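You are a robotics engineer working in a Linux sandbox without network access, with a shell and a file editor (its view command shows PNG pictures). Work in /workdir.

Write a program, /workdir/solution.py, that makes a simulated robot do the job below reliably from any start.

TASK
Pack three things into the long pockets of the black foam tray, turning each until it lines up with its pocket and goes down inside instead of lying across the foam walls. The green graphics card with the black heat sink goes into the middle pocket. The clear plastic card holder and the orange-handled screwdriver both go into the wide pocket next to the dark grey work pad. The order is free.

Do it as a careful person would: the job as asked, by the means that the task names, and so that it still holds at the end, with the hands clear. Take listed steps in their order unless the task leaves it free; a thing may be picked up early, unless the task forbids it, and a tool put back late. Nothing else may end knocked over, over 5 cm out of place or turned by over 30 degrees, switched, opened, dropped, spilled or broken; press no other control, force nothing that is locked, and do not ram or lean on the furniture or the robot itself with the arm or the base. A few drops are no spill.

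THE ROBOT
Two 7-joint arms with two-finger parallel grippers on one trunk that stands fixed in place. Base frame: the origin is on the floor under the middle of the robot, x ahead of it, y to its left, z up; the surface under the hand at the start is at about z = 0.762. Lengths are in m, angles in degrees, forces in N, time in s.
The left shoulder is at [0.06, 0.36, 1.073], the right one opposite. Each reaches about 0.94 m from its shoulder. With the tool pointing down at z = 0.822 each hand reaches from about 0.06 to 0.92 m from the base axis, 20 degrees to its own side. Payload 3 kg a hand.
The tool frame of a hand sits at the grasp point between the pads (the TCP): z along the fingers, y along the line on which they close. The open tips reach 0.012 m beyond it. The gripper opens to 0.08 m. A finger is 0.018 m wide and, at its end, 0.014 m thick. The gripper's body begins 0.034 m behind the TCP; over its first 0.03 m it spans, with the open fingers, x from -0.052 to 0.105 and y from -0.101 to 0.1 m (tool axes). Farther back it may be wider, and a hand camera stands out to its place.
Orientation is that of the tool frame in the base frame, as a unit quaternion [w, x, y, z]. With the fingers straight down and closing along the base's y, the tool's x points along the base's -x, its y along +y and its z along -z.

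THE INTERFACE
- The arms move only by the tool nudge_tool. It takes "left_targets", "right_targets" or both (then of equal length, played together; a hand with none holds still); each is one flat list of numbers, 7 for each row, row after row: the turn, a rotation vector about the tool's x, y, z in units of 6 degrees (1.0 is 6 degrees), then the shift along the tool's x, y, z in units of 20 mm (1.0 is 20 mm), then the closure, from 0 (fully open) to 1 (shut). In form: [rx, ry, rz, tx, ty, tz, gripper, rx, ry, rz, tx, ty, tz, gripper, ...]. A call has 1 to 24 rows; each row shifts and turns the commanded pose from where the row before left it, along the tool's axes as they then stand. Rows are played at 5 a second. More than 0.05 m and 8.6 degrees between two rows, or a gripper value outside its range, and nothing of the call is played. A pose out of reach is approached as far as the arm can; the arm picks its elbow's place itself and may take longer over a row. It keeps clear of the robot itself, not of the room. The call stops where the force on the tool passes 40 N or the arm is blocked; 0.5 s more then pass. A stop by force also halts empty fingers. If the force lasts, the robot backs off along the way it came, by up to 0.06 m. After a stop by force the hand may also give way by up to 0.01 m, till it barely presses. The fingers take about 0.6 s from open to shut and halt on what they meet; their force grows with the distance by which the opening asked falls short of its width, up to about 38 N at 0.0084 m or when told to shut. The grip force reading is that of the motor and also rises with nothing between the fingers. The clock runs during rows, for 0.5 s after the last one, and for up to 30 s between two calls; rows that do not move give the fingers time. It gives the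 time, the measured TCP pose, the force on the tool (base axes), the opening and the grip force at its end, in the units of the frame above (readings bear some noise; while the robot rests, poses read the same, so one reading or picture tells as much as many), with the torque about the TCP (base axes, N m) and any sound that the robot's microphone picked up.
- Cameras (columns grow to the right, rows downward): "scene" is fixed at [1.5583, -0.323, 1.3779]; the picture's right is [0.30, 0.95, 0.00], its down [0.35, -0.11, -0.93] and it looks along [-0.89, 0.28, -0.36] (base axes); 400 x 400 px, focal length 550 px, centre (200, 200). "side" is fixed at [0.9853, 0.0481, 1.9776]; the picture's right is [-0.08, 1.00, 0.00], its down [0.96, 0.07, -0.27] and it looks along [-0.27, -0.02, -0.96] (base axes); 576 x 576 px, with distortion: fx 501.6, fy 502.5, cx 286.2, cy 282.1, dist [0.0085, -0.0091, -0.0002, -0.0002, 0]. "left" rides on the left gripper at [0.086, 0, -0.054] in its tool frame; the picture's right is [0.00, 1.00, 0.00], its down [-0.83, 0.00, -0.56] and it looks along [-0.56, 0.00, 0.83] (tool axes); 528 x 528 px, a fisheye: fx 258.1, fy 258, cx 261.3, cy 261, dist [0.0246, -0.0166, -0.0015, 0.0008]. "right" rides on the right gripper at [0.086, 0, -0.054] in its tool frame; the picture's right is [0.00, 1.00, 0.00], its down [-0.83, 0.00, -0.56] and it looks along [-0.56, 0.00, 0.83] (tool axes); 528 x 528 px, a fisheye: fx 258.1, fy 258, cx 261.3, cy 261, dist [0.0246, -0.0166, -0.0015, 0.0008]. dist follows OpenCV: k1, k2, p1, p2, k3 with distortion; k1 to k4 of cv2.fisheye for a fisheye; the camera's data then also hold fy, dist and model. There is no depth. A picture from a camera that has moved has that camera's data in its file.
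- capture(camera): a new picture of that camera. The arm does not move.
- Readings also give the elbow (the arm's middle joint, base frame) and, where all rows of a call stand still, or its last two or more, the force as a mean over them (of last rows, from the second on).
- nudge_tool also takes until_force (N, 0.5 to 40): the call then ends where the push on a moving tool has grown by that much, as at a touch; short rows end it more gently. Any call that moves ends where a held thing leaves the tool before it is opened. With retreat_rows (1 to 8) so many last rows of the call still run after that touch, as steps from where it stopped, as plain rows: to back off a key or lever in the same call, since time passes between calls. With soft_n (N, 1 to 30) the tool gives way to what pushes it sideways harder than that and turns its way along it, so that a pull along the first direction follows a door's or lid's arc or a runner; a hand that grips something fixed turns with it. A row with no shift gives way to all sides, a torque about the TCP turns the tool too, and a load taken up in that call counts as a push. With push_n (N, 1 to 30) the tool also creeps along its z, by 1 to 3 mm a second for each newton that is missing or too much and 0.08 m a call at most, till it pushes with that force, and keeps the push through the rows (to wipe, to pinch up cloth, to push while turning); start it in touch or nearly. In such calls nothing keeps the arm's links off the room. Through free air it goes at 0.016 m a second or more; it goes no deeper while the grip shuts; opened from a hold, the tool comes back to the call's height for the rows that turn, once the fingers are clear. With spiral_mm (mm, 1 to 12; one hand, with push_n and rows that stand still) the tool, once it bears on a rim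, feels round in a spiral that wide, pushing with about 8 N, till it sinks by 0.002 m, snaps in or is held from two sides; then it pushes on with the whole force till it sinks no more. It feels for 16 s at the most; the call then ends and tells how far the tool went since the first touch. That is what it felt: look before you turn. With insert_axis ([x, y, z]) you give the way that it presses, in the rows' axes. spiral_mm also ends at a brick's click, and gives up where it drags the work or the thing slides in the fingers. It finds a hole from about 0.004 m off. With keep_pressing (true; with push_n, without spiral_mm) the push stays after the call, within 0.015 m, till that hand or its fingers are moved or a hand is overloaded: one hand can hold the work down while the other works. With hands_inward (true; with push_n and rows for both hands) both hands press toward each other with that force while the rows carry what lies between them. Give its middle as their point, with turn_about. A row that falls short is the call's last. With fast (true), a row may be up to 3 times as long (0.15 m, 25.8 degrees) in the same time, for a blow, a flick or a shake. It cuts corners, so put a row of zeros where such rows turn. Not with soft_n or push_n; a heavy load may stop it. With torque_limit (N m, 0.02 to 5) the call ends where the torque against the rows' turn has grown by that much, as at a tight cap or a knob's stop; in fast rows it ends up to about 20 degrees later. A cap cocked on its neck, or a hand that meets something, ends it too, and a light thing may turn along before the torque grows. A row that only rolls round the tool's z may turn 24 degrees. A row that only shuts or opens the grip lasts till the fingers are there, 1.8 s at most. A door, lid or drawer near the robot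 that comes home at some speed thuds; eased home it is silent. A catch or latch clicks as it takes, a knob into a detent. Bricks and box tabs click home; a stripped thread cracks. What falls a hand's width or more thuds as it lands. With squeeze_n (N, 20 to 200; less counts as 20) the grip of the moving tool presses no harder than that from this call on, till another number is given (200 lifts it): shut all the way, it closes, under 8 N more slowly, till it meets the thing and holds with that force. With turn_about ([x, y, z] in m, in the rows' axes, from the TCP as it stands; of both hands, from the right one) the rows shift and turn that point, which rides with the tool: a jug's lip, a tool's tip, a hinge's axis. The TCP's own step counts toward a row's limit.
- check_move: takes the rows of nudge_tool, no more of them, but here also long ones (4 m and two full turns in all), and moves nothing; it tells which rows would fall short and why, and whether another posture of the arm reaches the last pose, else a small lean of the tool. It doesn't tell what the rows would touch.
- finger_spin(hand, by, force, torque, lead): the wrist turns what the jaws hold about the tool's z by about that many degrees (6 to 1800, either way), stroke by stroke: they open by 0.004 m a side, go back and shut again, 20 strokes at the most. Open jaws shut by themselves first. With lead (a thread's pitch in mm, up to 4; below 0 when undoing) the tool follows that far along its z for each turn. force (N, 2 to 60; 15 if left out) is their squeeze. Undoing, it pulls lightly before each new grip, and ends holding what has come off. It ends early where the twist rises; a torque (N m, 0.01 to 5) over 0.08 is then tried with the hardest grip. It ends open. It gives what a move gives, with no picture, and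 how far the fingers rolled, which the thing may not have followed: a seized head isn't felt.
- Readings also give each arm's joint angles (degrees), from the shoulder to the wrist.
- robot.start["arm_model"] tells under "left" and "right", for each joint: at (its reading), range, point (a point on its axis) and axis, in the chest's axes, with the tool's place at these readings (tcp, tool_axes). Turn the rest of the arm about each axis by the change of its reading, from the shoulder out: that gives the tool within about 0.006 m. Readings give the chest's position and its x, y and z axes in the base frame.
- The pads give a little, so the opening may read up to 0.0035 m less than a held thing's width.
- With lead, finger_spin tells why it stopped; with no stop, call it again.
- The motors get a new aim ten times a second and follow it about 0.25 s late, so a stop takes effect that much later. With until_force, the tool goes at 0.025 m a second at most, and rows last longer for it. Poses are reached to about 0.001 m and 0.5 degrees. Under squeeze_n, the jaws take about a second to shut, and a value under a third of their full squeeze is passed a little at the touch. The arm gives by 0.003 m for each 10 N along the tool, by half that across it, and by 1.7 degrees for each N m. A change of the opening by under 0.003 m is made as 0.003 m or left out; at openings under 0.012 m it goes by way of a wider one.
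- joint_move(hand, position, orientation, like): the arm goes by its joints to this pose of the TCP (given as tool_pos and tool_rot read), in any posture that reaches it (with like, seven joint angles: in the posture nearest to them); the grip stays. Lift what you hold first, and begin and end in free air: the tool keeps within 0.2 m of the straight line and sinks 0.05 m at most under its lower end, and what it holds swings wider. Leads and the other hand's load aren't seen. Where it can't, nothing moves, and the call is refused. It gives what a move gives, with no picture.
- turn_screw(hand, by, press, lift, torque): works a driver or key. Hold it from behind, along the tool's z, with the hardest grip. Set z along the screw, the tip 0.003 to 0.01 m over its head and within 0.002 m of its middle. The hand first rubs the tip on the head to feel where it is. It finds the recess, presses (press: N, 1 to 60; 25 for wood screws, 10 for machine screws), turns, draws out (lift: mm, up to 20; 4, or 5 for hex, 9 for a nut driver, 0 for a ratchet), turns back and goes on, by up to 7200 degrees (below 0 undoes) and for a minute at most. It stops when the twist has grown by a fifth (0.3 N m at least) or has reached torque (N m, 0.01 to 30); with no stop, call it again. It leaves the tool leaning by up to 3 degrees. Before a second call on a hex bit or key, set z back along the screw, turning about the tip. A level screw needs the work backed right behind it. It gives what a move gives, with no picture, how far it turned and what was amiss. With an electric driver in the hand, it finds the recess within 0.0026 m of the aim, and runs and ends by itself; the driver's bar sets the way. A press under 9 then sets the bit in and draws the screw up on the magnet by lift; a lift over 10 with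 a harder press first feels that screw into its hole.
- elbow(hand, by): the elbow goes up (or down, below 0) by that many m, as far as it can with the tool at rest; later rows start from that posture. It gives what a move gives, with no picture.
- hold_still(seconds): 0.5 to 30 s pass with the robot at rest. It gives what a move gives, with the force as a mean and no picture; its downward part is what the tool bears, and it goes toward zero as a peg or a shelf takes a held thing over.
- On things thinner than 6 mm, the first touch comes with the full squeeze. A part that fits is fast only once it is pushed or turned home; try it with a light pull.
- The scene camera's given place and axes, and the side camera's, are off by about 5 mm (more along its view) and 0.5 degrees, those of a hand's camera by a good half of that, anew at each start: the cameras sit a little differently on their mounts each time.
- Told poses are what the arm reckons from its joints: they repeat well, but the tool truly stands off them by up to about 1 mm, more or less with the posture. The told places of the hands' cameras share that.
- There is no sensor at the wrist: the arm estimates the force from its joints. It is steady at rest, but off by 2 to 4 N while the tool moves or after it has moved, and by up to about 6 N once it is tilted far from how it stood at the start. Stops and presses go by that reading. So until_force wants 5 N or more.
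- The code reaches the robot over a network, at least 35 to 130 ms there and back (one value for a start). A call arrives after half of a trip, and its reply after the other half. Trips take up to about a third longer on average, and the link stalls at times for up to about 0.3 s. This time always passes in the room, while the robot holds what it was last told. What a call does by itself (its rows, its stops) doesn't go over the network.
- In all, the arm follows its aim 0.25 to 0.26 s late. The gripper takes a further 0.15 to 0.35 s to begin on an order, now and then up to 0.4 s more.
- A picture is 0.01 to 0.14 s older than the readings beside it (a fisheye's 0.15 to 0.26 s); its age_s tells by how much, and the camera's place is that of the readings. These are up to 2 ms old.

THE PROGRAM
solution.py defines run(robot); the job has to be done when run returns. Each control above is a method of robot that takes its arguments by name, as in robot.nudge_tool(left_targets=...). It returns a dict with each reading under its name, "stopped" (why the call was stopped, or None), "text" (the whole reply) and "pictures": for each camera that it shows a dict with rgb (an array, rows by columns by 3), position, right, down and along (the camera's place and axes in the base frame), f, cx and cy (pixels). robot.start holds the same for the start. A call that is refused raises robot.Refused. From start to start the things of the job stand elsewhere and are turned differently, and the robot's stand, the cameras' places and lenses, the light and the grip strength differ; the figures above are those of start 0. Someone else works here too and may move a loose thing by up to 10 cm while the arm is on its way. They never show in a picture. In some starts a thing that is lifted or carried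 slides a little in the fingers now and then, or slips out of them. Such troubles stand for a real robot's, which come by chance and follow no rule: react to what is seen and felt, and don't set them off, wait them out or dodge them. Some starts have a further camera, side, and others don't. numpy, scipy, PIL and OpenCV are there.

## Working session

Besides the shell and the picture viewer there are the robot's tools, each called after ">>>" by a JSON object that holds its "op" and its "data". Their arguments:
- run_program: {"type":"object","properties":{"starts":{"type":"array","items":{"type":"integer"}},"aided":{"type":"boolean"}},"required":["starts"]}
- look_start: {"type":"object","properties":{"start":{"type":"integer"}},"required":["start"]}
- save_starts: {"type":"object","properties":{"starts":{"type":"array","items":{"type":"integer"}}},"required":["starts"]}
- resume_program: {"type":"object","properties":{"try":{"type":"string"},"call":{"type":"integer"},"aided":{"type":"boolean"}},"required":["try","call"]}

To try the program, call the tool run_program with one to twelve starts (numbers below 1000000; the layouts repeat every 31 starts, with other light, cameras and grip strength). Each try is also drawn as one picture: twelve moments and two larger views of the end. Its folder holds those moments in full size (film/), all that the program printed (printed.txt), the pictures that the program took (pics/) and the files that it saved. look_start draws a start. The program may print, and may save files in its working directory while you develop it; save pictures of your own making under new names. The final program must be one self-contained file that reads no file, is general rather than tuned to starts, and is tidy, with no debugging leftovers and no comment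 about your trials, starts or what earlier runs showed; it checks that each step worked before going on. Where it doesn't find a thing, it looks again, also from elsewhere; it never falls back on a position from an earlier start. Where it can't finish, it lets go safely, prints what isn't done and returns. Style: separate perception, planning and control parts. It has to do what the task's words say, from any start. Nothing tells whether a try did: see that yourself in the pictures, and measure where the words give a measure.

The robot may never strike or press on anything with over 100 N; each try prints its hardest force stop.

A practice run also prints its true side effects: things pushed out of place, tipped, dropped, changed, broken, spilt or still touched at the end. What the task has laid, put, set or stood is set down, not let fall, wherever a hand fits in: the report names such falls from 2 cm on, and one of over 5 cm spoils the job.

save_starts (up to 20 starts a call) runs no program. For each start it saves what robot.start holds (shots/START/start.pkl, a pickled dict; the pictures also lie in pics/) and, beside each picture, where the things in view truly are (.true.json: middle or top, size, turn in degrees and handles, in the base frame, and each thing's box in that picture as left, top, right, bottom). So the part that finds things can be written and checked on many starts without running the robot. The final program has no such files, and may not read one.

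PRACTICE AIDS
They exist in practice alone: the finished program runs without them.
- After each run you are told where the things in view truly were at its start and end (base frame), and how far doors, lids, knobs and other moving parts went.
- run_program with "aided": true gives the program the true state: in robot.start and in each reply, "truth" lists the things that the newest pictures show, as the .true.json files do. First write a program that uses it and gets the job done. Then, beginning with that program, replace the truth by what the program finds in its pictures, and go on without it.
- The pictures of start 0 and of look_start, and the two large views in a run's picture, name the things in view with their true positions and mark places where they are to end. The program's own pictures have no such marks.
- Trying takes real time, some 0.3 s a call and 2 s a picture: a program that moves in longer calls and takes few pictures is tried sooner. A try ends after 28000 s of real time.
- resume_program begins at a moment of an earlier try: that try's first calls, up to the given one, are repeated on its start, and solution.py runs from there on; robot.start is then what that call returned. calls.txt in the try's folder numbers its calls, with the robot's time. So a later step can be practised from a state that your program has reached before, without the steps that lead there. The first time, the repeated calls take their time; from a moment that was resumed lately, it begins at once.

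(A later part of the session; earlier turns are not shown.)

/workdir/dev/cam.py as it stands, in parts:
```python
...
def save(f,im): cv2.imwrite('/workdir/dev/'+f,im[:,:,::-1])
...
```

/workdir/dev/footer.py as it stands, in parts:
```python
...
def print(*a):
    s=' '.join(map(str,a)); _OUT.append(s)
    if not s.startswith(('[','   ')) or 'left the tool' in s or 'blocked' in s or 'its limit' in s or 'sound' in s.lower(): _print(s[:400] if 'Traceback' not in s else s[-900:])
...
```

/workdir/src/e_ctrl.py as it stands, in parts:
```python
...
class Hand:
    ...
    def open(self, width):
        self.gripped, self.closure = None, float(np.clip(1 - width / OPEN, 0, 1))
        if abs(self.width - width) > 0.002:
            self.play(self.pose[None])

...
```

```bash
cd /workdir && ls src && wc -l src/* && sed -n 1,200p solution.py
```

```text
a_head.py
b_shapes.py
c_perc.py
d_plan.py
e_ctrl.py
   92 src/a_head.py
  380 src/b_shapes.py
  322 src/c_perc.py
  401 src/d_plan.py
  482 src/e_ctrl.py
 1677 total
"""Pack the graphics card, the card holder and the screwdriver into the foam tray.

Parts: shapes (what the things measure), perception (outline matching in the hand cameras),
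planning (reach, clearance, grasps, placements) and control (moves, checks, retries).

Poses are 4 x 4 matrices, in m. Once the tray is found, all is reckoned in the tray frame: its
origin lies on the floor under the middle of the wide pocket's bench-side end, x runs along the
pockets, y points toward the work pad and z up.
"""
import contextlib
import copy
import functools
import itertools
from dataclasses import dataclass, replace

import cv2
import numpy as np
from scipy.spatial import cKDTree
from scipy.spatial.transform import Rotation

RANDOM = np.random.default_rng(0)


# ======================================================================================
# Poses
# ======================================================================================

def shift(x=0.0, y=0.0, z=0.0):
    pose = np.eye(4)
    pose[:3, 3] = x, y, z
    return pose


def turn(axes, degrees):
    rotations = Rotation.from_euler(axes, degrees, degrees=True).as_matrix()
    return compose(rotations, np.zeros(rotations.shape[:-1]))


def compose(rotations, positions):
    poses = np.zeros(np.shape(positions)[:-1] + (4, 4))
    poses[..., :3, :3], poses[..., :3, 3], poses[..., 3, 3] = rotations, positions, 1.0
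    return poses


def apply(poses, points):
    """The points (k, 3) as each of the poses (..., 4, 4) carries them: (..., k, 3)."""
    return points @ np.swapaxes(poses[..., :3, :3], -1, -2) + poses[..., None, :3, 3]


def rotation_between(a, b):
    """Rotation vector, in the outer frame, that turns the poses a into the poses b."""
    return Rotation.from_matrix(b[..., :3, :3] @ np.swapaxes(a[..., :3, :3], -1, -2)).as_rotvec()


def degrees_between(a, b):
    return np.degrees(np.linalg.norm(rotation_between(a, b), axis=-1))


def distance_between(a, b):
    return np.linalg.norm(a[..., :3, 3] - b[..., :3, 3], axis=-1)


def heading(pose):
    """Direction of the pose's x axis seen from above, in degrees."""
    return np.degrees(np.arctan2(pose[..., 1, 0], pose[..., 0, 0]))


def tilt(poses):
    """By how many degrees tools point away from straight down."""
    return np.degrees(np.arccos(np.clip(-poses[..., 2, 2], -1, 1)))


def blend(a, b, shares):
    """Poses on the straight way from a to b."""
    shares = np.reshape(shares, (-1, 1))
    return compose(Rotation.from_rotvec(shares * rotation_between(a, b)).as_matrix() @ a[..., :3, :3],
                   a[..., :3, 3] + shares * (b - a)[..., :3, 3])


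def raised(poses, by):
    poses = np.array(poses)
    poses[..., 2, 3] += by
    return poses


def wrapped(angle):
    return (angle + np.pi) % (2 * np.pi) - np.pi


inverse = np.linalg.inv
ABOUT = turn("z", 180)
DOWN = turn("y", 180)  # fingers straight down, camera on the -x side


# ======================================================================================
# Shapes
# ======================================================================================

BENCH_TOP, POCKET_FLOOR, FOAM_TOP = 0.762, 0.777, 0.8556
PAD_UNDERSIDE, PAD_TOP = 0.835, 0.8575  # the work pad is a slab that stands out over the pallet
POCKET_LENGTH = 0.537
WIDE_POCKET, MIDDLE_POCKET = (-0.0485, 0.0485), (-0.196, -0.090)
BENCH = (-0.342, -0.063), (-0.129, 0.95)
FOAM = (-0.03, 0.565), (-0.307, 0.106)
WORK_AREA = (-0.4, 0.38), (-0.26, 0.75)  # where the things are looked for

# The work station as blocks (x span, y span, top, turn); later ones replace earlier ones.
STATION = [((-0.063, 0.7), (-0.9, 1.2), 0.765, 0),  # conveyor
           (*BENCH, BENCH_TOP, 0),
           ((-0.045, 0.58), (-0.32, 0.65), POCKET_FLOOR, 0),  # pallet
           (*FOAM, FOAM_TOP, 0),
           ((0.0, POCKET_LENGTH), WIDE_POCKET, POCKET_FLOOR, 0),
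           ((0.0, POCKET_LENGTH), MIDDLE_POCKET, POCKET_FLOOR, 0),
           ((0.304, 0.387), WIDE_POCKET, 0.802, 0),  # fan, stored at the wide pocket's far end
           ((0.387, POCKET_LENGTH), WIDE_POCKET, FOAM_TOP, 0),  # hard disk, which leans there
           ((-0.033, 0.58), (0.095, 0.635), PAD_TOP, 0),  # work pad, with room for its rim
           ((0.0, 0.6), (0.635, 1.2), 0.9, 0),  # parts bins
           ((0.085, 0.5), (0.167, 0.55), 1.04, 3),  # computer case
           ((0.015, 0.375), (-0.30, -0.257), 0.98, 0),  # its side panel, which leans outward
           ((0.015, 0.375), (-0.30, -0.269), 1.095, 0),
           ((0.52, 0.7), (-0.9, 1.2), 1.3, 0)]  # room for the shelves behind the conveyor

OPEN = 0.08
CAMERA_PLACE, CAMERA_AXIS = np.array([0.086, 0.0, -0.054]), np.array([-0.562, 0.0, 0.827])
# Blocks of the gripper in the tool frame: its body, a bracket and the camera.
HAND_BLOCKS = [((-0.016, 0.016), (-0.098, 0.098), (-0.040, -0.034)),
               ((-0.020, 0.020), (-0.102, 0.102), (-0.115, -0.040)),
               ((-0.052, -0.020), (-0.018, 0.018), (-0.082, -0.045)),
               ((0.070, 0.105), (-0.016, 0.016), (-0.085, -0.050))]
# Sections of a finger: z, and how far its inner and outer sides lie outside the opening.
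FINGER = np.array([(0.012, 0.0, 0.0145), (-0.005, 0.0, 0.015), (-0.022, 0.016, 0.026), (-0.035, 0.008, 0.026)])


def steps(span, spacing):
    return np.linspace(*span, 1 + int(np.ceil(abs(span[1] - span[0]) / spacing)))


def block(xs, ys, zs, spacing, faces=False):
    """Points on the edges of a block, or all over its faces."""
    points = np.array(list(itertools.product(*(steps(span, spacing) for span in (xs, ys, zs)))))
    at_ends = np.isclose(points[:, :, None], np.array([xs, ys, zs])).any(2).sum(1)
    return points[at_ends >= (1 if faces else 2)]


def finger_sections(width):
    """Corners of the fingers' sections: (finger, section, corner, 3)."""
    return np.array([[[(x, side * (width / 2 + y), z) for x in (-0.009, 0.009) for y in ys]
                      for z, *ys in FINGER] for side in (-1, 1)])


HAND_BODY = np.vstack([block(*spans, 0.01) for spans in HAND_BLOCKS[:1] + HAND_BLOCKS[2:]]
                      + [block(*HAND_BLOCKS[1], 0.015)])


def finger_points(width):
    """The corners of the fingers' sections, and points all along their outer edges."""
    zs = np.linspace(FINGER[0, 0], FINGER[2, 0], 14)
    outer = width / 2 + np.interp(-zs, -FINGER[:, 0], FINGER[:, 2])
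    return np.vstack([finger_sections(width).reshape(-1, 3)]
                     + [np.c_[np.full(len(zs), x), side * outer, zs] for x in (-0.009, 0.009) for side in (-1, 1)])


def hand_points(width):
    return np.vstack([HAND_BODY, finger_points(width)])


# Cues are made of the logarithms of red, green and blue, so that steps in them do not depend on
# the camera's brightness or colour cast. A step of 1 is a clear edge.
CUES = {"pale": lambda r, g, b: np.minimum(r, b + 0.1) / 0.12,
        "clear": lambda r, g, b: ((r + b) / 2 - 0.7 * g) / 0.05,
        "dark": lambda r, g, b: -g / 0.3,
        "green": lambda r, g, b: (g - 0.8 * r - 0.2 * b) / 0.15,
        "foam": lambda r, g, b: (r - 0.5 * g) / 0.15,
        "gold": lambda r, g, b: (r - b) / 0.5,
        "blue": lambda r, g, b: (b - 0.4 * r - 0.6 * g) / 0.3,
        "orange": lambda r, g, b: np.clip(np.minimum(r - g - 0.15, g - b) / 0.15, 0, 3),
        "any": lambda r, g, b: (r + 3 * g + b) / 1.0}


class Outline:
    """Points on the edges that a thing shows, each with its outward direction and its cue."""

    def __init__(self, spacing, share_needed=0.85):
        self.spacing = spacing
        self.share_needed = share_needed  # of the points that must be in view for a full score
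        self.points, self.normals, self.tangents = np.zeros((3, 0, 3), np.float32)
        self.depths, self.cues = np.zeros(0, np.float32), np.zeros(0, str)

    def line(self, cue, a, b, normal, depth=1.0):
        """An edge from a to b; the cue is higher for as far as `depth` inside it."""
        count = max(1, round(np.linalg.norm(np.subtract(b, a)) / self.spacing))
        along = (np.arange(count)[:, None] + 0.5) / count
        self.points = np.float32([*self.points, *(a + along * np.subtract(b, a))])
        self.normals = np.float32([*self.normals] + [np.divide(normal, np.linalg.norm(normal))] * count)
        self.tangents = np.float32([*self.tangents] + [np.subtract(b, a)] * count)
        self.depths = np.float32([*self.depths] + [depth] * count)
        self.cues = np.append(self.cues, [cue] * count)
        return self

    def box(self, cue, xs, ys, z, depth=None, hole=False):
```

```bash
cd /workdir && cat src/d_plan.py
```

```text
# ======================================================================================
# Planning
# ======================================================================================
# Choices are ranked by costs: about 1 is a slight risk, infinity rules a choice out.

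BACK_OFF = shift(z=-0.06)  # from a grasp to the pose from which the hand looks at it
HAND_GAP = 0.003  # left between the gripper and the foam when a thing is let go
SAG = 0.03  # room left under a carried thing, which may slide and turn in the fingers
LEAST_RELEASE = 0.006  # by so much the fingers open at least to let go
REGRIP_COST = 3.0
CROWDING = np.array([np.inf, 3.0, 1.5, 0.6, 0.2, 0.05, 0.0])  # by the number of margins kept


def crowding(gaps, needed=-0.001):
    """Cost of coming near the terrain sideways."""
    return CROWDING[(gaps >= needed).sum(-1)]


class Arm:
    """Kinematics of one arm, with balls that cover its links."""
    STRAIGHTEST = np.radians(28)  # the elbow is not stretched farther

    def __init__(self, start, side):
        model, chest = start["arm_model"][side], compose(np.transpose(start["chest axes"]), start["chest position"])
        self.home, self.limits = np.radians(model["at"]), np.radians(model["range"])
        self.limits[3, 0] = self.STRAIGHTEST
        self.pivots, self.axes = apply(chest, np.array(model["point"])), np.array(model["axis"]) @ chest[:3, :3].T
        self.axes /= np.linalg.norm(self.axes, axis=1, keepdims=True)
        self.tool = chest @ compose(Rotation.from_matrix(np.transpose(model["tool_axes"])).as_matrix(), model["tcp"])
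        self.frame = np.eye(4)  # of the robot's base
        self.wrist = apply(inverse(self.tool), self.pivots[4:5])[0]
        straight = self.links(np.where(np.arange(7) == 3, self.STRAIGHTEST, self.home)[None])[0, 4]
        self.span = np.linalg.norm(apply(straight, self.pivots[4:5]) - self.pivots[1])
        self.cover(-1 if side == "left" else 1)

    def cover(self, inward):
        shoulder, upper, elbow, wrist = self.pivots[1:5]
        along = self.axes[4] * np.sign(self.axes[4] @ (wrist - elbow))
        across, down = inward * self.axes[5], self.tool[:3, 2]
        flange = self.tool[:3, 3] + self.wrist[2] * down
        balls = [(2, upper, 0.065), (3, elbow - 0.055 * self.axes[3], 0.06), (3, elbow + 0.055 * self.axes[3], 0.06),
                 (4, wrist - 0.3 * along, 0.06), (4, wrist - 0.22 * along, 0.06),
                 (4, wrist - 0.17 * along + 0.04 * across, 0.05), (4, wrist - 0.12 * along + 0.085 * across, 0.04),
                 (4, wrist - 0.07 * along + 0.085 * across, 0.04), (4, wrist + 0.075 * across, 0.058),
                 (5, wrist, 0.055), (5, (wrist + flange) / 2, 0.05), (5, flange - 0.03 * down, 0.052),
                 (5, flange + 0.01 * down, 0.05), (6, flange + 0.055 * down, 0.047)]
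        self.ball_links, self.ball_middles, radii = (np.array(column) for column in zip(*balls))
        underside = [(0, 0, -1)] + [(np.cos(a) * np.cos(dip), np.sin(a) * np.cos(dip), -np.sin(dip))
                                    for dip in (0, 0.75) for a in np.arange(8) * np.pi / 4]
        self.ball_skins = radii[:, None, None] * np.array(underside)

    @property
    def shoulder(self):
        return apply(self.frame, self.pivots[1:2])[0]

    def links(self, joints):
        """How each link has moved from the home posture: (n, 7, 4, 4)."""
        turns = Rotation.from_rotvec(((joints - self.home)[..., None] * self.axes).reshape(-1, 3))
        turns = turns.as_matrix().reshape(-1, 7, 3, 3)
        moves = compose(turns, self.pivots - (turns @ self.pivots[..., None])[..., 0])
        moves[:, 0] = self.frame @ moves[:, 0]
        for joint in range(1, 7):
            moves[:, joint] = moves[:, joint - 1] @ moves[:, joint]
        return moves

    def solve(self, joints, tools, rounds):
        """Damped least squares from the given joints; gives the joints and whether they reach."""
        for remaining in range(rounds, -1, -1):
            links = self.links(joints)
            now = links[:, 6] @ self.tool
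            error = np.hstack([(tools - now)[:, :3, 3], rotation_between(now, tools)])
            reached = np.linalg.norm(error * (1, 1, 1, 0.1, 0.1, 0.1), axis=1) < 0.0007
            if reached.all() or not remaining:
                return joints, reached
            axes = (links[..., :3, :3] @ self.axes[..., None])[..., 0]
            pivots = (links[..., :3, :3] @ self.pivots[..., None])[..., 0] + links[..., :3, 3]
            rates = np.concatenate([np.cross(axes, now[:, None, :3, 3] - pivots), axes], 2)
            damped = rates.transpose(0, 2, 1) @ rates + 1e-4 * np.eye(6)
            step = (rates @ np.linalg.solve(damped, error[..., None]))[..., 0]
            step *= np.minimum(1, 0.35 / (np.abs(step).max(1, keepdims=True) + 1e-9))
            joints = np.clip(joints + step, *self.limits.T)

    def swivel(self, joints):
        """By how many degrees the elbow is swung aside from its highest place."""
        links = self.links(joints[None])[0]
        elbow, wrist = (apply(links[i], self.pivots[i:i + 1])[0] - self.shoulder for i in (3, 4))
        normal, level = np.cross(wrist, elbow), np.cross(wrist, (0, 0, 1))
        return np.degrees(np.arccos(min(1, normal @ level / np.linalg.norm(normal) / np.linalg.norm(level))))

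    def outlook(self, tools):
        """Without solving: the spare reach at these poses, and about how the last joint stands."""
        x, y, z = ((self.shoulder - tools[..., None, :3, 3]) @ tools[..., :3, :3])[..., 0, :].T
        spare = self.span - np.hypot(np.hypot(x, y) - np.hypot(*self.wrist[:2]), z - self.wrist[2])
        roll = self.home[6] - (self.axes[6] @ self.tool[:3, 2]) * (np.arctan2(y, x) - np.arctan2(*self.wrist[1::-1]))
        return spare, self.limits[6].mean() + wrapped(roll - self.limits[6].mean())

    def strain(self, tools):
        """Cost of poses near the end of the reach or of the last joint's range."""
        spare, roll = self.outlook(tools)
        turn_left = np.degrees(np.minimum(roll - self.limits[6, 0], self.limits[6, 1] - roll))
        cost = 2 * np.maximum(0, 1 - spare / 0.02) ** 2 + 2 * np.maximum(0, 1 - turn_left / 45) ** 2
        return np.where((spare > 0) & (turn_left > 8) & (tilt(tools) < 58), cost, np.inf)

    def crowding(self, joints, terrain):
        links = self.links(joints)[:, self.ball_links]
        middles = (links[..., :3, :3] @ self.ball_middles[..., None])[..., 0] + links[..., :3, 3]
        skins = (middles[:, :, None] + self.ball_skins).reshape(len(joints), -1, 3)
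        return 3 * crowding(terrain.gaps(skins), 0.005)

    def usual_joints(self, tools):
        """Joints from which solving for these poses leads to the posture with the elbow up."""
        home_way, ways = self.tool[:3, 3] - self.pivots[1], (inverse(self.frame) @ tools)[:, :3, 3] - self.pivots[1]
        joints = np.tile(self.home, (len(ways), 1))
        joints[:, 0] += self.axes[0, 2] * (np.arctan2(ways[:, 1], ways[:, 0]) - np.arctan2(home_way[1], home_way[0]))
        joints[:, 6] = self.outlook(tools)[1]
        return joints

    def posture_cost(self, terrain, stages, joints):
        """Cost of the links coming near the terrain while the tool goes through these poses."""
        joints = self.usual_joints(stages[0]) if joints is None else np.tile(joints, (len(stages[0]), 1))
        cost = np.zeros(len(joints))
        for tools in stages:
            joints, reached = self.solve(joints, tools, 14)
            cost = np.maximum(cost, np.where(reached, self.crowding(joints, terrain), np.inf))
        return cost


def with_postures(arm, terrain, costs, count, *stages, joints=None):
    """The costs with those of the arm's posture; all but the `count` cheapest are ruled out.

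    The arm comes from the given joints or, with none, stands in its usual posture."""
    best = np.argsort(costs)[:count]
    best = best[np.isfinite(costs[best])]
    total = np.full(len(costs), np.inf)
    if len(best):
        total[best] = costs[best] + arm.posture_cost(terrain, [stage[best] for stage in stages], joints)
    return total


def plan_route(arm, joints, start, goal, points, terrain, headroom):
    """A way up, across and down for the tool and the points that ride on it, with room to spare under them.

    Gives its legs, each with whether it is well clear of everything; or None."""
    twist = rotation_between(start, goal)
    spins = (twist[2], twist[2] - 2 * np.pi * np.sign(twist[2])) if abs(twist[2]) > 0.5 else (twist[2],)
    routes, costs = [], []
    shares = np.linspace(0, 1, 29)[:, None]
    for spin, lift, pull in itertools.product(spins, (None, 0.0, 0.02, 0.05, 0.1, 0.18, 0.28), (0.0, 0.06, 0.18)):
        ends = np.array([start, goal])
        if lift is not None:
            rises = ends[:, 2, 3].max() + lift - ends[:, 2, 3]
            inward = (arm.shoulder - ends[:, :3, 3]) * (1, 1, 0)
            ends[:, :3, 3] += rises[:, None] * ((0, 0, 1) + 5 * pull * inward)
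        across = blend(ends[0], compose(turn("z", np.degrees(-spin))[:3, :3] @ goal[:3, :3], ends[1, :3, 3]), shares)
        across[:, :3, :3] = Rotation.from_rotvec(shares * (0, 0, spin)).as_matrix() @ across[:, :3, :3]
        inward = (arm.shoulder - across[14, :3, 3]) * (1, 1, 0)
        across[:, :3, 3] += pull * np.sin(np.pi * shares) * inward / np.linalg.norm(inward)
        route = np.vstack([blend(start, ends[0], np.arange(6) / 6), across, blend(ends[1], goal, np.arange(1, 7) / 6)])
        routes.append(route)
        costs.append(4 * distance_between(route[1:], route[:-1]).sum() + 0.3 * abs(spin))
    routes, costs = np.array(routes), np.array(costs)
    gaps = terrain.room(routes, points)
    kept = (gaps >= MARGINS[TIGHT:] + headroom).sum(-1)
    start_allows = np.minimum(gaps[:, :1, 0], 0) - 0.001
    costs += np.where(gaps[..., 0] >= start_allows, (len(MARGINS) - 1 - kept) ** 1.5 * 0.2, np.inf).sum(1)
    tracked, posture = np.tile(joints, (len(routes), 1)), []
    for tools in routes.transpose(1, 0, 2, 3)[1:]:
        tracked, reached = arm.solve(tracked, tools, 4)
        posture.append(np.minimum(arm.crowding(tracked, terrain), 40))
        costs += np.where(reached, 0.3 * posture[-1], np.inf)
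    costs[(np.array(posture)[6:] >= 40).any(0)] = np.inf
    best = costs.argmin()
    if not np.isfinite(costs[best]):
        return None
    clear = (kept[best] >= ROOMY) & (np.r_[0, np.array(posture)[:, best]] < 1)
    return [(routes[best, leg], clear[leg].all()) for leg in (slice(0, 7), slice(6, 35), slice(34, 41))]


def plan_look(arms, tools_now, terrain, targets, earlier=()):
    """The arm and the tool pose for a good view of the target points, unlike the earlier ones."""
    middle = (targets.min(0) + targets.max(0)) / 2
    usual = 0.13 + 1.0 * np.linalg.norm(targets - middle, axis=1).max()
    tools, costs = [], []
    for yaw, slant, lean, factor in itertools.product(range(0, 360, 15), (10, 25, 40), (0, 15), (0.8, 1.0, 1.3)):
        eye = middle + factor * usual * (turn("z", yaw) @ turn("y", -slant))[:3, 2]
        attitude = (turn("z", yaw) @ turn("y", -lean) @ DOWN)[:3, :3]
        tools.append(compose(attitude, eye - attitude @ CAMERA_PLACE))
        costs.append(2 * abs(factor - 1) + ((slant - lean - 15) / 30) ** 2 + lean / 40
                     + sum(4 * max(0, 1 - np.linalg.norm(eye - other) / 0.15) for other in earlier))
    tools = np.array(tools)
    costs = np.array(costs) + 6 * terrain.hides(apply(tools, CAMERA_PLACE[None])[:, 0], targets).mean(1)
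    rays = apply(inverse(tools), targets) - CAMERA_PLACE
    aslant = np.degrees(np.arccos(rays @ CAMERA_AXIS / np.linalg.norm(rays, axis=-1)))
    costs += 20 * ((aslant > 42) | (rays[..., 0] < -1.1 * rays[..., 2])).mean(1)
    costs += 10 * crowding(terrain.room(tools, hand_points(OPEN)), 0.04)
    choices = []
    for side, arm in arms.items():
        effort = distance_between(tools_now[side], tools) + degrees_between(tools_now[side], tools) / 150
        total = with_postures(arm, terrain, costs + effort + arm.strain(tools), 60, tools)
        choices.append((total.min(), side, tools[total.argmin()]))
    cost, side, tool = min(choices, key=lambda choice: choice[0])
    return (side, tool) if np.isfinite(cost) else None


def pick_costs(arm, terrain, tools, openings):
    """Cost of coming in to each of these grasp poses with the fingers open so far."""
    costs = np.maximum(arm.strain(tools), arm.strain(tools @ BACK_OFF))
    for opening in np.unique(openings):
        chosen = np.isfinite(costs) & (openings == opening)
        way_in = tools[chosen, None] @ blend(np.eye(4), BACK_OFF, (0, 0.2, 0.5, 1))
        costs[chosen] += crowding(terrain.room(way_in, hand_points(opening)).min(1))
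    return costs


def plan_picks(arm, now, terrain, thing, pose, failed):
    """The grasps by which an arm, whose tool is at `now`, can take the thing; cheapest first.

    failed: tool poses at which grasps have failed; the like of them are shunned."""
    tools = pose @ np.array([grasp.pose for grasp in thing.grasps])
    costs = pick_costs(arm, terrain, tools, np.array([grasp.opening for grasp in thing.grasps]))
    costs += np.minimum(1.5, 10 * distance_between(now, tools @ BACK_OFF) + degrees_between(now, tools) / 30)
    for tool in failed:
        unlike = np.hypot(distance_between(tool, tools) / 0.03, degrees_between(tool, tools) / 20)
        costs += 4 * np.maximum(0, 1 - unlike)
    costs = with_postures(arm, terrain, costs + [grasp.cost for grasp in thing.grasps], 200, tools @ BACK_OFF, tools)
    return [(costs[i], thing.grasps[i]) for i in np.argsort(costs) if np.isfinite(costs[i])]


def plan_lift(terrain, thing, pose, tool):
    """The tool pose to which a thing just gripped is lifted: straight back, or out from under the pad too."""
    ends = np.array([shift(-out) @ tool @ BACK_OFF for out in steps((0, 0.07), 0.01)])
    is_free = terrain.room(ends @ inverse(tool) @ pose, thing.points)[:, 0] > -0.001
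    return ends[is_free.argmax()]


@dataclass
class Placement:
    cost: float
    hover: np.ndarray  # tool pose from which the thing is lowered
    tool: np.ndarray  # tool pose at which it is let go
    pose: np.ndarray  # of the thing then
    numbers: np.ndarray = None  # those from which plan_packing made it


def plan_packing(arm, terrain, clutter, thing, held, width, earlier=None, joints=None):
    """The best way to lay a thing, held at this pose in the tool, in its pocket; or None.

    Seven numbers tell a way: how far along the pocket, to which side, the thing's yaw, pitch and
    roll, its swing between the pads, and which end comes first. They are bred from random ones
    or from the `earlier` ones."""
    flat = thing.rests[thing.rest_for(held)]
    attitudes = np.array([flat, ABOUT @ flat])
    low, high = np.array([0, -1, -10, -22, -22, 0, 0]), np.array([0.25, 1, 10, 22, 22, thing.swing, 1.99])
    hand = hand_points(width + LEAST_RELEASE + 0.004)
    fingers = finger_sections(width + 0.004).reshape(-1, 3)

    def judge(numbers):
        along, aside, *_, swing, end = numbers.T
        poses = turn("ZYX", numbers[:, 2:5]) @ attitudes[end.astype(int)]
        tools = poses @ inverse(turn("y", np.sign(held[0, 0]) * swing[:, None]) @ held)
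        entering = np.hstack([apply(poses, thing.corners), apply(tools, fingers)])
        least, most = entering.min(1), entering.max(1)
        play = np.maximum(0, (np.ptp(thing.pocket) - (most - least)[:, 1]) / 2 - 0.005)
        moves = np.stack([0.006 + along - least[:, 0],
                          np.mean(thing.pocket) - (least + most)[:, 1] / 2 + aside * play,
                          POCKET_FLOOR - least[:, 2]], 1)
        poses[:, :3, 3] += moves
        tools[:, :3, 3] += moves
        hopeful = arm.outlook(tools)[0] > -0.005
        numbers, poses, tools = numbers[hopeful], poses[hopeful], tools[hopeful]
        own_gaps = terrain.room(poses, thing.points)
        gaps = np.minimum(own_gaps, terrain.room(tools, hand) - HAND_GAP)
        poses, tools = raised(poses, -gaps[:, 0]), raised(tools, -gaps[:, 0])
        hovers = raised(poses @ inverse(held), FOAM_TOP + SAG + 0.02 - apply(poses, thing.corners)[..., 2].min(1))
        fall = (apply(poses, thing.middle[None]) - apply(flat, thing.middle[None]))[:, 0, 2] - POCKET_FLOOR
        points = apply(poses, thing.points)
        perch = (points[..., 2] - terrain.above(points, TIGHT)).max(1) - POCKET_FLOOR
        covered = clutter.query(points[:, ::2, :2], distance_upper_bound=0.004)[0] < 1
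        costs = sum([(fall / 0.025) ** 2 + np.where(fall < 0.043, 0, 50),
                     (perch / 0.013) ** 2 + 5 * covered.mean(1),
                     (own_gaps - gaps)[:, 0] / 0.015,  # how far it is held off what it is to lie on
                     0.1 * crowding(gaps, gaps[:, :1] - 0.004) + crowding(terrain.room(hovers, hand)),
                     4 * numbers[:, 0] + ((numbers[:, 1:6] / (2, 10, 30, 16, 45)) ** 2).sum(1),
                     0.7 * np.maximum(arm.strain(tools), arm.strain(hovers))])
        costs = with_postures(arm, terrain, costs, 60, hovers, tools, joints=joints)
        return [Placement(costs[i], hovers[i], tools[i], poses[i], numbers[i]) for i in np.where(np.isfinite(costs))[0]]

    if earlier is None:
        numbers = RANDOM.uniform(low, high, (1500, 7))
        numbers[:, 1:5] *= RANDOM.uniform(0, 1, (1500, 4)) ** (1, 2, 0.5, 1)
    else:
        numbers = earlier + RANDOM.normal(0, 0.04, (300, 7)) * (high - low) * (np.arange(7) < 6)
    best = []
    for scatter in (0.12, 0.07, 0.04, 0.02, 0.0):
        best = sorted(best + judge(np.clip(numbers, low, high)), key=lambda placement: placement.cost)[:12]
        if not best:
            return None
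        numbers = np.repeat([placement.numbers for placement in best], 300 // len(best), 0)
        numbers[:, :6] += RANDOM.normal(0, scatter, (len(numbers), 6)) * (high - low)[:6]
    return best[0] if best[0].cost < 20 else None


def is_on_bench(thing, poses):
    (near, far), (end, _) = BENCH
    x, y, z = np.moveaxis(apply(poses, thing.corners), -1, 0)
    return ((x > near + 0.03) & (x < far) & (y > end + 0.04)).all(-1) & (abs(z.min(-1) - BENCH_TOP) < 0.002)


def bench_spots(thing, rest):
    """Poses in which a thing may be laid on the bench for a new grip, all in the rest with this number."""
    (near, far), (end, _) = BENCH
    spots = pose_grid(grid((near + 0.08, far - 0.07), (end + 0.1, 0.35), 0.04, BENCH_TOP), thing.rests[rest],
                      np.arange(0, 360, 20)).astype(float)
    return spots[is_on_bench(thing, spots)]


def laying_costs(arm, terrain, thing, spots, held, width):
    """Cost of laying the thing, held at this pose in the tool, at each of the spots."""
    tools = spots @ inverse(held)
    return (pick_costs(arm, terrain, tools, np.full(len(spots), min(OPEN, width + 0.02)))
            + 10 * crowding(terrain.room(spots, thing.points), -0.003))


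def plan_laying(arm, terrain, thing, held, width, near):
    """A way to lay a held thing on the bench, as near as may be to the pose `near`; or None."""
    spots = bench_spots(thing, thing.rest_for(held))
    if is_on_bench(thing, near):
        spots = np.vstack([spots, near[None]])
    tools = raised(spots @ inverse(held), 0.001)
    costs = (laying_costs(arm, terrain, thing, spots, held, width)
             + 40 * distance_between(near, spots) + degrees_between(near, spots) / 15)
    costs = with_postures(arm, terrain, costs, 60, tools @ BACK_OFF, tools)
    best = costs.argmin()
    if not np.isfinite(costs[best]):
        return None
    return Placement(costs[best], tools[best] @ BACK_OFF, tools[best], spots[best])


def plan_descent(terrain, placement, held, width):
    """Tool poses from the hover to the release: down, then the swing between the pads, if any."""
    unswung, shares = placement.pose @ inverse(held), np.linspace(0, 1, 25)
    way = np.vstack([blend(placement.hover, unswung, shares), blend(unswung, placement.tool, shares[2::2])])
    return raised(way, np.clip(HAND_GAP - terrain.room(way, hand_points(width))[:, 0], 0.0005, 0.03))


@dataclass
class Transfer:
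    """Take the thing by this grasp and pack it or, with a spot, lay it there for a new grip."""
    cost: float
    side: str
    grasp: Grasp
    placement: Placement = None
    spot: np.ndarray = None


def plan_transfer(arms, tools_now, terrain, clutter, thing, pose, packings, failed):
    """The best next move for a thing that lies at this pose, or None.

    packings: a store of the placements already worked out for it on this terrain."""
    def packing(side, grasp):
        key = side, grasp.squared.tobytes()
        if key not in packings:
            packings[key] = plan_packing(arms[side], terrain, clutter, thing, inverse(grasp.squared), grasp.width)
        return packings[key]

    def distinct(ranked, count):
        first = {}
        for cost, grasp in ranked:
            first.setdefault(grasp.squared.tobytes(), (cost, grasp))
        return list(first.values())[:count]

    @functools.cache
    def promising_spots(rest):
        """The best spots on the bench, each with the cost of getting there and of packing from there."""
        spots = bench_spots(thing, rest)
        costs = np.full(len(spots), np.inf)
        grasps = sorted((grasp for grasp in thing.grasps if thing.rest_for(inverse(grasp.squared)) == rest),
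                        key=lambda grasp: grasp.cost)
        for side, (cost, grasp) in itertools.product(arms, distinct([(grasp.cost, grasp) for grasp in grasps], 10)):
            if packing(side, grasp):
                costs = np.minimum(costs, cost + packing(side, grasp).cost + pick_costs(
                    arms[side], terrain, spots @ grasp.pose, np.full(len(spots), grasp.opening)))
        costs += 3 * distance_between(pose, spots) + degrees_between(pose, spots) / 200
        best = np.argsort(costs)[:300]
        return spots[best], costs[best]

    picks = [(side, *pick) for side, arm in arms.items()
             for pick in distinct(plan_picks(arm, tools_now[side], terrain, thing, pose, failed), 8)]
    choices = [Transfer(cost + packing(side, grasp).cost, side, grasp, packing(side, grasp))
               for side, cost, grasp in picks if packing(side, grasp)]
    if min((choice.cost for choice in choices), default=np.inf) > REGRIP_COST + 2:
        for side, cost, grasp in picks:
            held = inverse(grasp.squared)
            spots, onward = promising_spots(thing.rest_for(held))
            costs = onward + laying_costs(arms[side], terrain, thing, spots, held, grasp.width)
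            costs = with_postures(arms[side], terrain, costs, 30, spots @ grasp.squared)
            choices.append(Transfer(cost + costs.min() + REGRIP_COST, side, grasp, spot=spots[costs.argmin()]))
    best = min(choices, key=lambda choice: choice.cost, default=None)
    return best if best and np.isfinite(best.cost) else None
```

```bash
cd /workdir && cat src/e_ctrl.py
```

```text
# ======================================================================================
# Control
# ======================================================================================

POCKET_FLOORS = np.vstack([grid((0.03, 0.27), (low + 0.02, high - 0.02), 0.04, POCKET_FLOOR + 0.005)
                           for low, high in (WIDE_POCKET, MIDDLE_POCKET)])
# Where a lost thing is looked for, one look for each.
SEARCH_STRETCHES = [grid((-0.3, -0.05), (-0.1, 0.2), 0.05, BENCH_TOP + 0.01),
                    grid((-0.3, -0.05), (0.2, 0.5), 0.05, BENCH_TOP + 0.01),
                    grid((-0.3, -0.05), (0.5, 0.7), 0.05, BENCH_TOP + 0.01),
                    grid((0.0, 0.3), (-0.2, 0.14), 0.05, FOAM_TOP),
                    grid((0.03, 0.3), (-0.17, -0.11), 0.03, POCKET_FLOOR + 0.01),
                    grid((0.03, 0.3), (-0.03, 0.03), 0.03, POCKET_FLOOR + 0.01),
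                    grid((-0.02, 0.05), (0.12, 0.45), 0.05, PAD_TOP + 0.01)]


class Trouble(Exception):
    """A step did not go as planned."""


def is_near(a, b):
    return distance_between(a, b) < 0.025 and degrees_between(a, b) < 17


def paced(way, metres, degrees, gentle_end=0.0):
    """Poses along a way, one for each row: at most so far apart, and closer toward both ends."""
    efforts = np.maximum(distance_between(way[:-1], way[1:]) / metres, degrees_between(way[:-1], way[1:]) / degrees)
    marks = np.r_[0, np.cumsum(efforts + 1e-9)]
    stops, left = [], marks[-1]
    while left > 0.01:
        stops.append(marks[-1] - left)
        left -= min(1.0, 0.35 * len(stops), 0.3 + 0.35 * max(0.0, left - gentle_end / metres))
    stops = np.array(stops[1:] + [marks[-1]])
    after = np.clip(np.searchsorted(marks, stops), 1, len(marks) - 1)
    return blend(way[after - 1], way[after], (stops - marks[after - 1]) / (marks[after] - marks[after - 1]))


class Hand:
    """One arm with its gripper and camera."""

    def __init__(self, robot, readings, side):
        self.robot, self.readings, self.side = robot, readings, side
        self.arm = Arm(robot.start, side)
        self.closure = 0.0
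        self.gripped = None  # width of what it holds
        self.load, self.held = None, None  # the thing that it has lifted, and its pose in the tool
        self.parked = False
        self.told_mount = inverse(self.pose) @ self.camera_pose(robot.start["pictures"][side])
        self.mount = find_mount(robot.start["pictures"][side], self.told_mount)

    def reading(self, name):
        return np.array(self.readings[f"{self.side}_{name}"], float)

    @property
    def pose(self):
        attitude = Rotation.from_quat(np.roll(self.reading("tool_rot"), -1)).as_matrix()
        return self.arm.frame @ compose(attitude, self.reading("tool_pos"))

    @property
    def width(self):
        return float(self.reading("width"))

    @property
    def joints(self):
        return np.radians(self.reading("joint angles"))

    def camera_pose(self, picture):
        axes = np.transpose([picture[name] for name in ("right", "down", "along")])
        return self.arm.frame @ compose(Rotation.from_matrix(axes).as_matrix(), picture["position"])

    def view(self, picture):
        tool = self.camera_pose(picture) @ inverse(self.told_mount)
        return View(picture, tool @ self.mount, tool, self.width).mask_hand()

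    def look(self):
        return self.view(self.robot.capture(camera=self.side)["pictures"][self.side])

    def sees_load(self, view):
        """Whether the view shows how the load sits in the fingers; if so, that pose is kept."""
        held, score = fit_held(self.load, view, self.held)
        if score > HELD_SEEN:
            self.held = held
        return score > HELD_SEEN

    def take(self, control, **arguments):
        """Use one of the robot's controls and keep its readings; gives why it stopped, or None."""
        try:
            self.readings.update(control(**arguments))
        except self.robot.Refused as refusal:
            raise Trouble(f"a move was refused: {refusal}") from refusal
        if self.gripped and self.width < 0.8 * self.gripped:
            self.gripped = None
            raise Trouble("it has slipped")
        return self.readings["stopped"]

    def play(self, poses, **options):
        """Go through the poses, a row for each; gives why the robot stopped, or None."""
        self.parked = False
        for first in range(0, len(poses), 24):
            chain = np.vstack([self.pose[None], poses[first:first + 24]])
            moves = inverse(chain[:-1]) @ chain[1:]
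            turns = np.degrees(Rotation.from_matrix(moves[:, :3, :3]).as_rotvec())
            rows = np.c_[turns / 6, moves[:, :3, 3] / 0.02, np.full(len(moves), self.closure)]
            options[f"{self.side}_targets"] = rows.ravel().tolist()
            stopped = self.take(self.robot.nudge_tool, **options)
            if stopped:
                return stopped
        return None

    def glide(self, way):
        """Go along a way through free air."""
        poses = paced(np.vstack([self.pose[None], way]), *((0.03, 6) if self.gripped else (0.04, 7)))
        stopped = self.play(np.vstack([poses, poses[-1:]]))
        if stopped or distance_between(self.pose, way[-1]) > 0.01:
            raise Trouble(f"the {self.side} hand did not get through: {stopped or 'out of reach'}")

    def creep(self, way, slack=0.004, gentle_end=0.0, force=7):
        """Go slowly along a way till its end or a touch; whether the tool has come within `slack` of the end.

        A stop short of that is tried once more, since the force reading is a rough one."""
        for _ in range(2):
            stopped = self.play(paced(np.vstack([self.pose[None], way]), 0.005, 2, gentle_end), until_force=force)
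            if distance_between(self.pose, way[-1]) < slack:
                return True
            if not stopped or "blocked" in stopped:
                break
            passed = np.argmin(distance_between(self.pose, way) + degrees_between(self.pose, way) / 400)
            way = way[min(len(way) - 1, passed + 1):]
        return False

    def back_out(self, goal):
        """Draw the empty fingers out to a pose, narrowing them if they bind."""
        for force in (12, 18, 25):
            if self.creep(goal[None], slack=0.01, force=force):
                return
            self.open(max(self.width - 0.004, 0.013))
        raise Trouble(f"the {self.side} hand is stuck")

    def raise_elbow(self):
        """Undo the sideways drift of the elbow that long moves of the tool bring about."""
        if self.arm.swivel(self.joints) > 12:
            self.take(self.robot.elbow, hand=self.side, by=0.2)

    def open(self, width):
        self.gripped, self.closure = None, float(np.clip(1 - width / OPEN, 0, 1))
        if abs(self.width - width) > 0.002:
            self.play(self.pose[None])

    def shut(self):
        """Shut the fingers; gives the width of what they hold, or None."""
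        self.gripped, self.closure = None, 1.0
        self.play(self.pose[None])
        self.gripped = self.width if self.width > 0.001 else None
        return self.gripped


class Packer:
    """Does the job, and keeps what is known about where the things lie."""

    def __init__(self, robot):
        readings = dict(robot.start)
        self.hands = {side: Hand(robot, readings, side) for side in ("left", "right")}
        self.arms = {side: hand.arm for side, hand in self.hands.items()}
        self.things = [graphics_card(), screwdriver(), card_holder()]
        self.poses = {}  # where each thing was last seen or is expected
        self.seen = set()  # the things whose pose a picture has borne out since they were last handled
        self.clutter = None
        self.failed_grasps = []
        self.search_eyes = []  # from where the thing at hand has been looked for
        self.first_pictures = robot.start["pictures"]

    # ---- knowledge

    def terrain(self, without=None):
        return Terrain([(thing, pose) for thing, pose in self.poses.items() if thing is not without])

    def terrain_under(self, thing):
        """The terrain with those things that were laid down before this one."""
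        return Terrain(itertools.takewhile(lambda lying: lying[0] is not thing, self.poses.items()))

    def tools(self):
        return {side: hand.pose for side, hand in self.hands.items()}

    def rebase(self, tray, views):
        """Make the frame in which all is reckoned that of the tray, just found at this pose."""
        change = inverse(tray)
        for arm in self.arms.values():
            arm.frame = change @ arm.frame
        for view in views:
            view.camera, view.tool = change @ view.camera, change @ view.tool
        self.poses = {thing: change @ pose for thing, pose in self.poses.items()}

    def unload(self, hand):
        """Expect a hand's load on top of whatever lies under it now."""
        thing, hand.load = hand.load, None
        del self.poses[thing]
        self.poses[thing] = self.terrain().lay(hand.pose @ hand.held, thing.points)

    def sight(self, thing, views, everywhere=False, slants=LEVEL):
        """Find a thing in the views, about where it is expected or everywhere; whether it shows."""
        terrain, expected = self.terrain_under(thing), self.poses.get(thing)
        area = WORK_AREA if everywhere or expected is None else expected[:2, 3:] + (-0.14, 0.14)
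        pose, score = best_fit(thing, views, terrain, guess_lying(thing, views, terrain, *area, slants))
        likely = expected is None and pose is not None and lies_in_the_open(thing, pose)
        if expected is not None:
            near_pose, near_score = best_fit(thing, views, terrain, [expected])
            if near_score > max(thing.sure_score - BENEFIT_OF_DOUBT, score - 0.1):
                pose, score, likely = near_pose, near_score, True
        if score < thing.sure_score - likely * BENEFIT_OF_DOUBT:
            return False
        self.poses[thing] = pose
        self.seen.add(thing)
        return True

    def is_done(self, thing):
        return thing in self.seen and is_packed(thing, self.poses[thing])

    # ---- moving about

    def travel(self, hand, goal):
        """Take a hand, and what it holds, to a pose in free air."""
        points, headroom = hand_points(hand.width), 0.0
        if hand.load:
            points, headroom = np.vstack([points, apply(hand.held, hand.load.points)]), SAG
        route = plan_route(hand.arm, hand.joints, hand.pose, goal, points, self.terrain(hand.load), headroom)
        if route is None:
            raise Trouble(f"there is no free way for the {hand.side} hand")
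        for way, clear in route:
            if distance_between(way[0], way[-1]) < 0.0005 and degrees_between(way[0], way[-1]) < 0.3:
                continue
            if clear:
                hand.glide(way[1:])
            elif not hand.creep(way[1:]):
                raise Trouble(f"the {hand.side} hand has touched something on its way")
        hand.raise_elbow()

    def park(self, hand):
        if not hand.parked:
            self.travel(hand, hand.arm.frame @ shift(0.33, 0.45 if hand.side == "left" else -0.42, 1.16) @ DOWN)
            hand.parked = True

    def hand_for_work(self, side):
        """The hand on that side, once the other one is out of its way."""
        self.park(self.hands["left" if side == "right" else "right"])
        return self.hands[side]

    def look_at(self, targets, earlier=()):
        """A view of the target points, from elsewhere than the earlier places of the camera."""
        choice = plan_look(self.arms, self.tools(), self.terrain(), targets, earlier)
        if choice is None:
            raise Trouble("no hand can get a view")
        hand = self.hand_for_work(choice[0])
        self.travel(hand, choice[1])
        hand.open(OPEN)
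        return hand.look()

    # ---- finding

    def survey(self):
        """Find the tray, the things and what already lies in the pockets."""
        views = [hand.view(self.first_pictures[side]) for side, hand in self.hands.items()]
        tray = find_tray(views)
        for change in (shift(z=0.07), shift(-0.08, 0, 0.03), shift(0.12)):
            if tray is None:
                for hand in self.hands.values():
                    hand.creep((change @ hand.pose)[None])
                views = [hand.look() for hand in self.hands.values()]
                tray = find_tray(views)
        if tray is None:
            raise Trouble("the tray is not to be seen")
        self.rebase(tray, views)
        for thing in self.things:
            self.sight(thing, views)
        views = []
        for _ in range(3):
            views.append(self.look_at(POCKET_FLOORS, [view.camera[:3, 3] for view in views]))
            tray = tray_offset(views[-1])
            if tray is not None:
                self.rebase(tray, views)
                self.clutter = cKDTree(find_clutter(views[-1])[:, :2])
                for thing in self.things:
                    self.sight(thing, views[-1:])
                return
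        raise Trouble("the pockets are not to be seen from close by")

    def search(self, thing):
        """Look for a thing from several places, first where it is expected, till it shows."""
        stretches, closer_looks = list(SEARCH_STRETCHES), 0
        if thing in self.poses:
            expected = self.poses[thing]
            stretches.sort(key=lambda points: np.linalg.norm(points - expected[:3, 3], axis=1).min())
            around = grid(*(expected[:2, 3:] + (-0.08, 0.08)), 0.04)
            around[:, 2] = 0.02 - BARE_STATION.above(around, SHRUNK)
            around = around[around[:, 2] < PAD_TOP + 0.03]
            closer_looks = 2 if len(around) else 0
            stretches = [around] * closer_looks + stretches
        for number, targets in enumerate(stretches):
            try:
                view = self.look_at(targets, self.search_eyes)
            except Trouble:
                continue
            self.search_eyes.append(view.camera[:3, 3])
            if self.sight(thing, [view], everywhere=number > 0):
                return True
            if number < closer_looks and self.sight(thing, [view], slants=SLANTS):
                return True
        return False

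    # ---- handling

    def close_in(self, thing):
        """Bring a hand just above the thing, for a grasp planned on a look from about there."""
        terrain, packings, looked_from = self.terrain(thing), {}, None
        for _ in range(5):
            transfer = plan_transfer(self.arms, self.tools(), terrain, self.clutter, thing, self.poses[thing],
                                     packings, self.failed_grasps)
            self.seen.discard(thing)
            if transfer is None:
                raise Trouble("no hand can take it as it lies")
            hand, hover = self.hand_for_work(transfer.side), self.poses[thing] @ transfer.grasp.pose @ BACK_OFF
            self.travel(hand, hover)
            hand.open(transfer.grasp.opening)
            if looked_from is not None and is_near(looked_from, hover):
                return hand, transfer
            if not self.sight(thing, [hand.look()]):
                raise Trouble("it is no longer where it was")
            looked_from = hand.pose
        raise Trouble("its place is not sure")

    def pick(self, hand, thing, grasp):
        """Go in, shut the fingers on the thing and lift it."""
        tool = self.poses[thing] @ grasp.pose
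        there = hand.creep(blend(tool @ BACK_OFF, tool, np.linspace(0.1, 1, 12)), gentle_end=0.005)
        if not (there and hand.shut() and abs(hand.gripped - grasp.width) < 0.006):
            self.failed_grasps.append(tool)
            hand.open(grasp.opening)
            hand.back_out(tool @ BACK_OFF)
            raise Trouble("the fingers have not got it")
        lifted = plan_lift(BARE_STATION, thing, self.poses[thing], tool)
        if not hand.creep(blend(hand.pose, lifted, np.linspace(0.1, 1, 10)), slack=0.01, force=12):
            self.failed_grasps.append(tool)
            raise Trouble("it is caught on something")
        hand.load, hand.held = thing, inverse(grasp.squared)

    def put_in_pocket(self, hand, placement):
        """Carry the hand's load over its pocket, look at it and at the rims there, and lower it in."""
        terrain, misses = self.terrain(hand.load), 0
        for _ in range(8):
            view = hand.look()
            if not hand.sees_load(view):
                raise Trouble("it does not sit in the fingers as it should")
            placement = self.replan(hand, terrain, view, placement)
            self.travel(hand, placement.hover)
            if not is_near(view.tool, placement.hover):
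                continue
            if self.lower(hand, terrain, placement):
                return
            self.clutter = cKDTree(np.vstack([self.clutter.data, apply(placement.pose, hand.load.skin)[:, :2]]))
            placement, misses = replace(placement, numbers=None), misses + 1
            if misses == 3:
                break
        raise Trouble("it does not go down into the pocket")

    def put_on_bench(self, hand, spot):
        """Lay the hand's load on the bench, as near as may be to the given pose."""
        terrain = self.terrain(hand.load)
        for _ in range(2):
            hand.sees_load(hand.look())
            placement = plan_laying(hand.arm, terrain, hand.load, hand.held, hand.gripped, spot)
            if placement is None:
                raise Trouble("there is no place for it on the bench")
            self.travel(hand, placement.hover)
            if self.lower(hand, terrain, placement):
                return
        raise Trouble("it does not go down on the bench")

    def replan(self, hand, terrain, view, placement):
        """The placement for the load as it is held now; from over the pocket, the rims are sighted anew."""
        joints = None
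        if is_near(view.tool, placement.hover):
            view.mask_held(apply(hand.held, hand.load.skin))
            hand.arm.frame = shift(y=-rims_offset(view)) @ hand.arm.frame
            joints = hand.joints
        task = hand.arm, terrain, self.clutter, hand.load, hand.held, hand.gripped
        placement = plan_packing(*task, placement.numbers, joints) or plan_packing(*task, None, joints)
        if placement is None:
            raise Trouble("it cannot be packed as it is held")
        return placement

    def lower(self, hand, terrain, placement):
        """Lower the load from the hover and let go, or go back up if it does not get down; whether it has."""
        thing, descent = hand.load, plan_descent(terrain, placement, hand.held, hand.gripped)
        if not hand.creep(descent, slack=0.012, gentle_end=0.006):
            hand.creep(descent[:1])
            return False
        self.unload(hand)
        self.poses[thing] = placement.pose
        self.let_go(hand, placement.hover)
        return True

    def let_go(self, hand, hover):
        """Open as far as there is room, and draw the fingers out toward the hover pose."""
        widths = np.minimum(hand.gripped + np.array([0.022, 0.016, 0.012, 0.009]), OPEN)
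        fingers = np.array([finger_points(width + 0.006) for width in widths])
        roomy = BARE_STATION.gaps(apply(hand.pose, fingers))[:, 0] > -0.003
        hand.open(widths[roomy.argmax()] if roomy.any() else hand.gripped + LEAST_RELEASE)
        hand.back_out(compose(hand.pose[:3, :3], hover[:3, 3]))

    def set_down(self, hand):
        """Lower what a hand holds till it meets something or the gripper nearly does, and let go."""
        hover = hand.pose
        room = BARE_STATION.room(hover, hand_points(hand.width + LEAST_RELEASE))[0] - HAND_GAP
        hand.creep(raised(hover, -max(room, 0.001))[None], slack=0.02, gentle_end=0.02)
        self.let_go(hand, hover)

    def free_hands(self):
        """Lay whatever a hand still holds on the bench, or else right under it, and lift the hands off the work."""
        for hand in self.hands.values():
            with contextlib.suppress(Trouble):
                if hand.load and hand.gripped:
                    self.put_on_bench(hand, self.poses[hand.load])
            if hand.load:
                self.unload(hand)
            with contextlib.suppress(Trouble):
                if hand.closure == 1.0 and hand.shut():
                    self.set_down(hand)
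            with contextlib.suppress(Trouble):
                rise = FOAM_TOP + 0.03 - hand.pose[2, 3]
                if rise > 0.01 and BARE_STATION.room(hand.pose, hand_points(hand.width))[-1] < 0.02:
                    hand.back_out(raised(hand.pose, rise))
                if hand.closure == 1.0 and not hand.gripped:
                    hand.open(0.03)

    def pack(self, thing):
        """Move a thing, by as many grips as it takes, till it is seen in its pocket."""
        for _ in range(9):
            try:
                if thing not in self.seen and not self.search(thing):
                    print(f"The {thing.name} is not to be found.")
                    return
                if self.is_done(thing):
                    return
                hand, transfer = self.close_in(thing)
                self.pick(hand, thing, transfer.grasp)
                self.search_eyes.clear()
                if transfer.placement:
                    self.put_in_pocket(hand, transfer.placement)
                else:
                    self.put_on_bench(hand, transfer.spot)
                hand.open(OPEN)
                self.sight(thing, [hand.look()])
            except Trouble as trouble:
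                print(f"Trouble with the {thing.name}: {trouble}.")
                self.free_hands()

    def run(self):
        self.survey()
        for _ in range(3):
            for thing in self.things:
                self.pack(thing)
            view = self.look_at(POCKET_FLOORS)
            for thing in self.things:
                self.sight(thing, [view])
            if all(self.is_done(thing) for thing in self.things):
                return


def run(robot):
    packer = Packer(robot)
    try:
        packer.run()
    except Trouble as trouble:
        print(f"Stopped: {trouble}.")
    for hand in packer.hands.values():
        try:
            packer.park(hand)
        except Trouble as trouble:
            print(f"Could not draw back: {trouble}.")
    left = [thing.name for thing in packer.things if not packer.is_done(thing)]
    print(f"Not packed: {', '.join(left)}." if left else "All three things are packed.")
```

```bash
cd /workdir && python3 - <<'E'
from PIL import Image, ImageDraw
import glob
def sheet(run, names, out):
    ims=[]
    for n in names:
        im=Image.open(n).convert('RGB').resize((400,400)); ImageDraw.Draw(im).text((5,5),n.split('/')[-1],fill=(255,255,0)); ims.append(im)
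    W=4; H=(len(ims)+W-1)//W
    s=Image.new('RGB',(400*W,400*H))
    for i,im in enumerate(ims): s.paste(im,(400*(i%W),400*(i//W)))
    s.save(out)
f=sorted(glob.glob('runs/028_start312/pics/*.png')); print(len(f))
sheet('',[x for x in f if int(x.split('/')[-1][:3])>0][4:16],'dev/m312.png')
f=sorted(glob.glob('runs/028_start317/pics/*.png')); print([x.split('/')[-1] for x in f])
sheet('',[x for x in f if int(x.split('/')[-1][:3])>0][-16:],'dev/m317.png')
E
```

```text
22
['000_left.png', '000_right.png', '000_scene.png', '000_side.png', '005_right.png', '009_right.png', '016_right.png', '022_right.png', '035_right.png', '041_right.png', '052_right.png', '055_right.png', '065_right.png', '073_left.png', '083_left.png', '090_right.png', '098_right.png', '107_right.png', '111_right.png', '118_right.png', '123_right.png', '134_right.png', '138_right.png']
```

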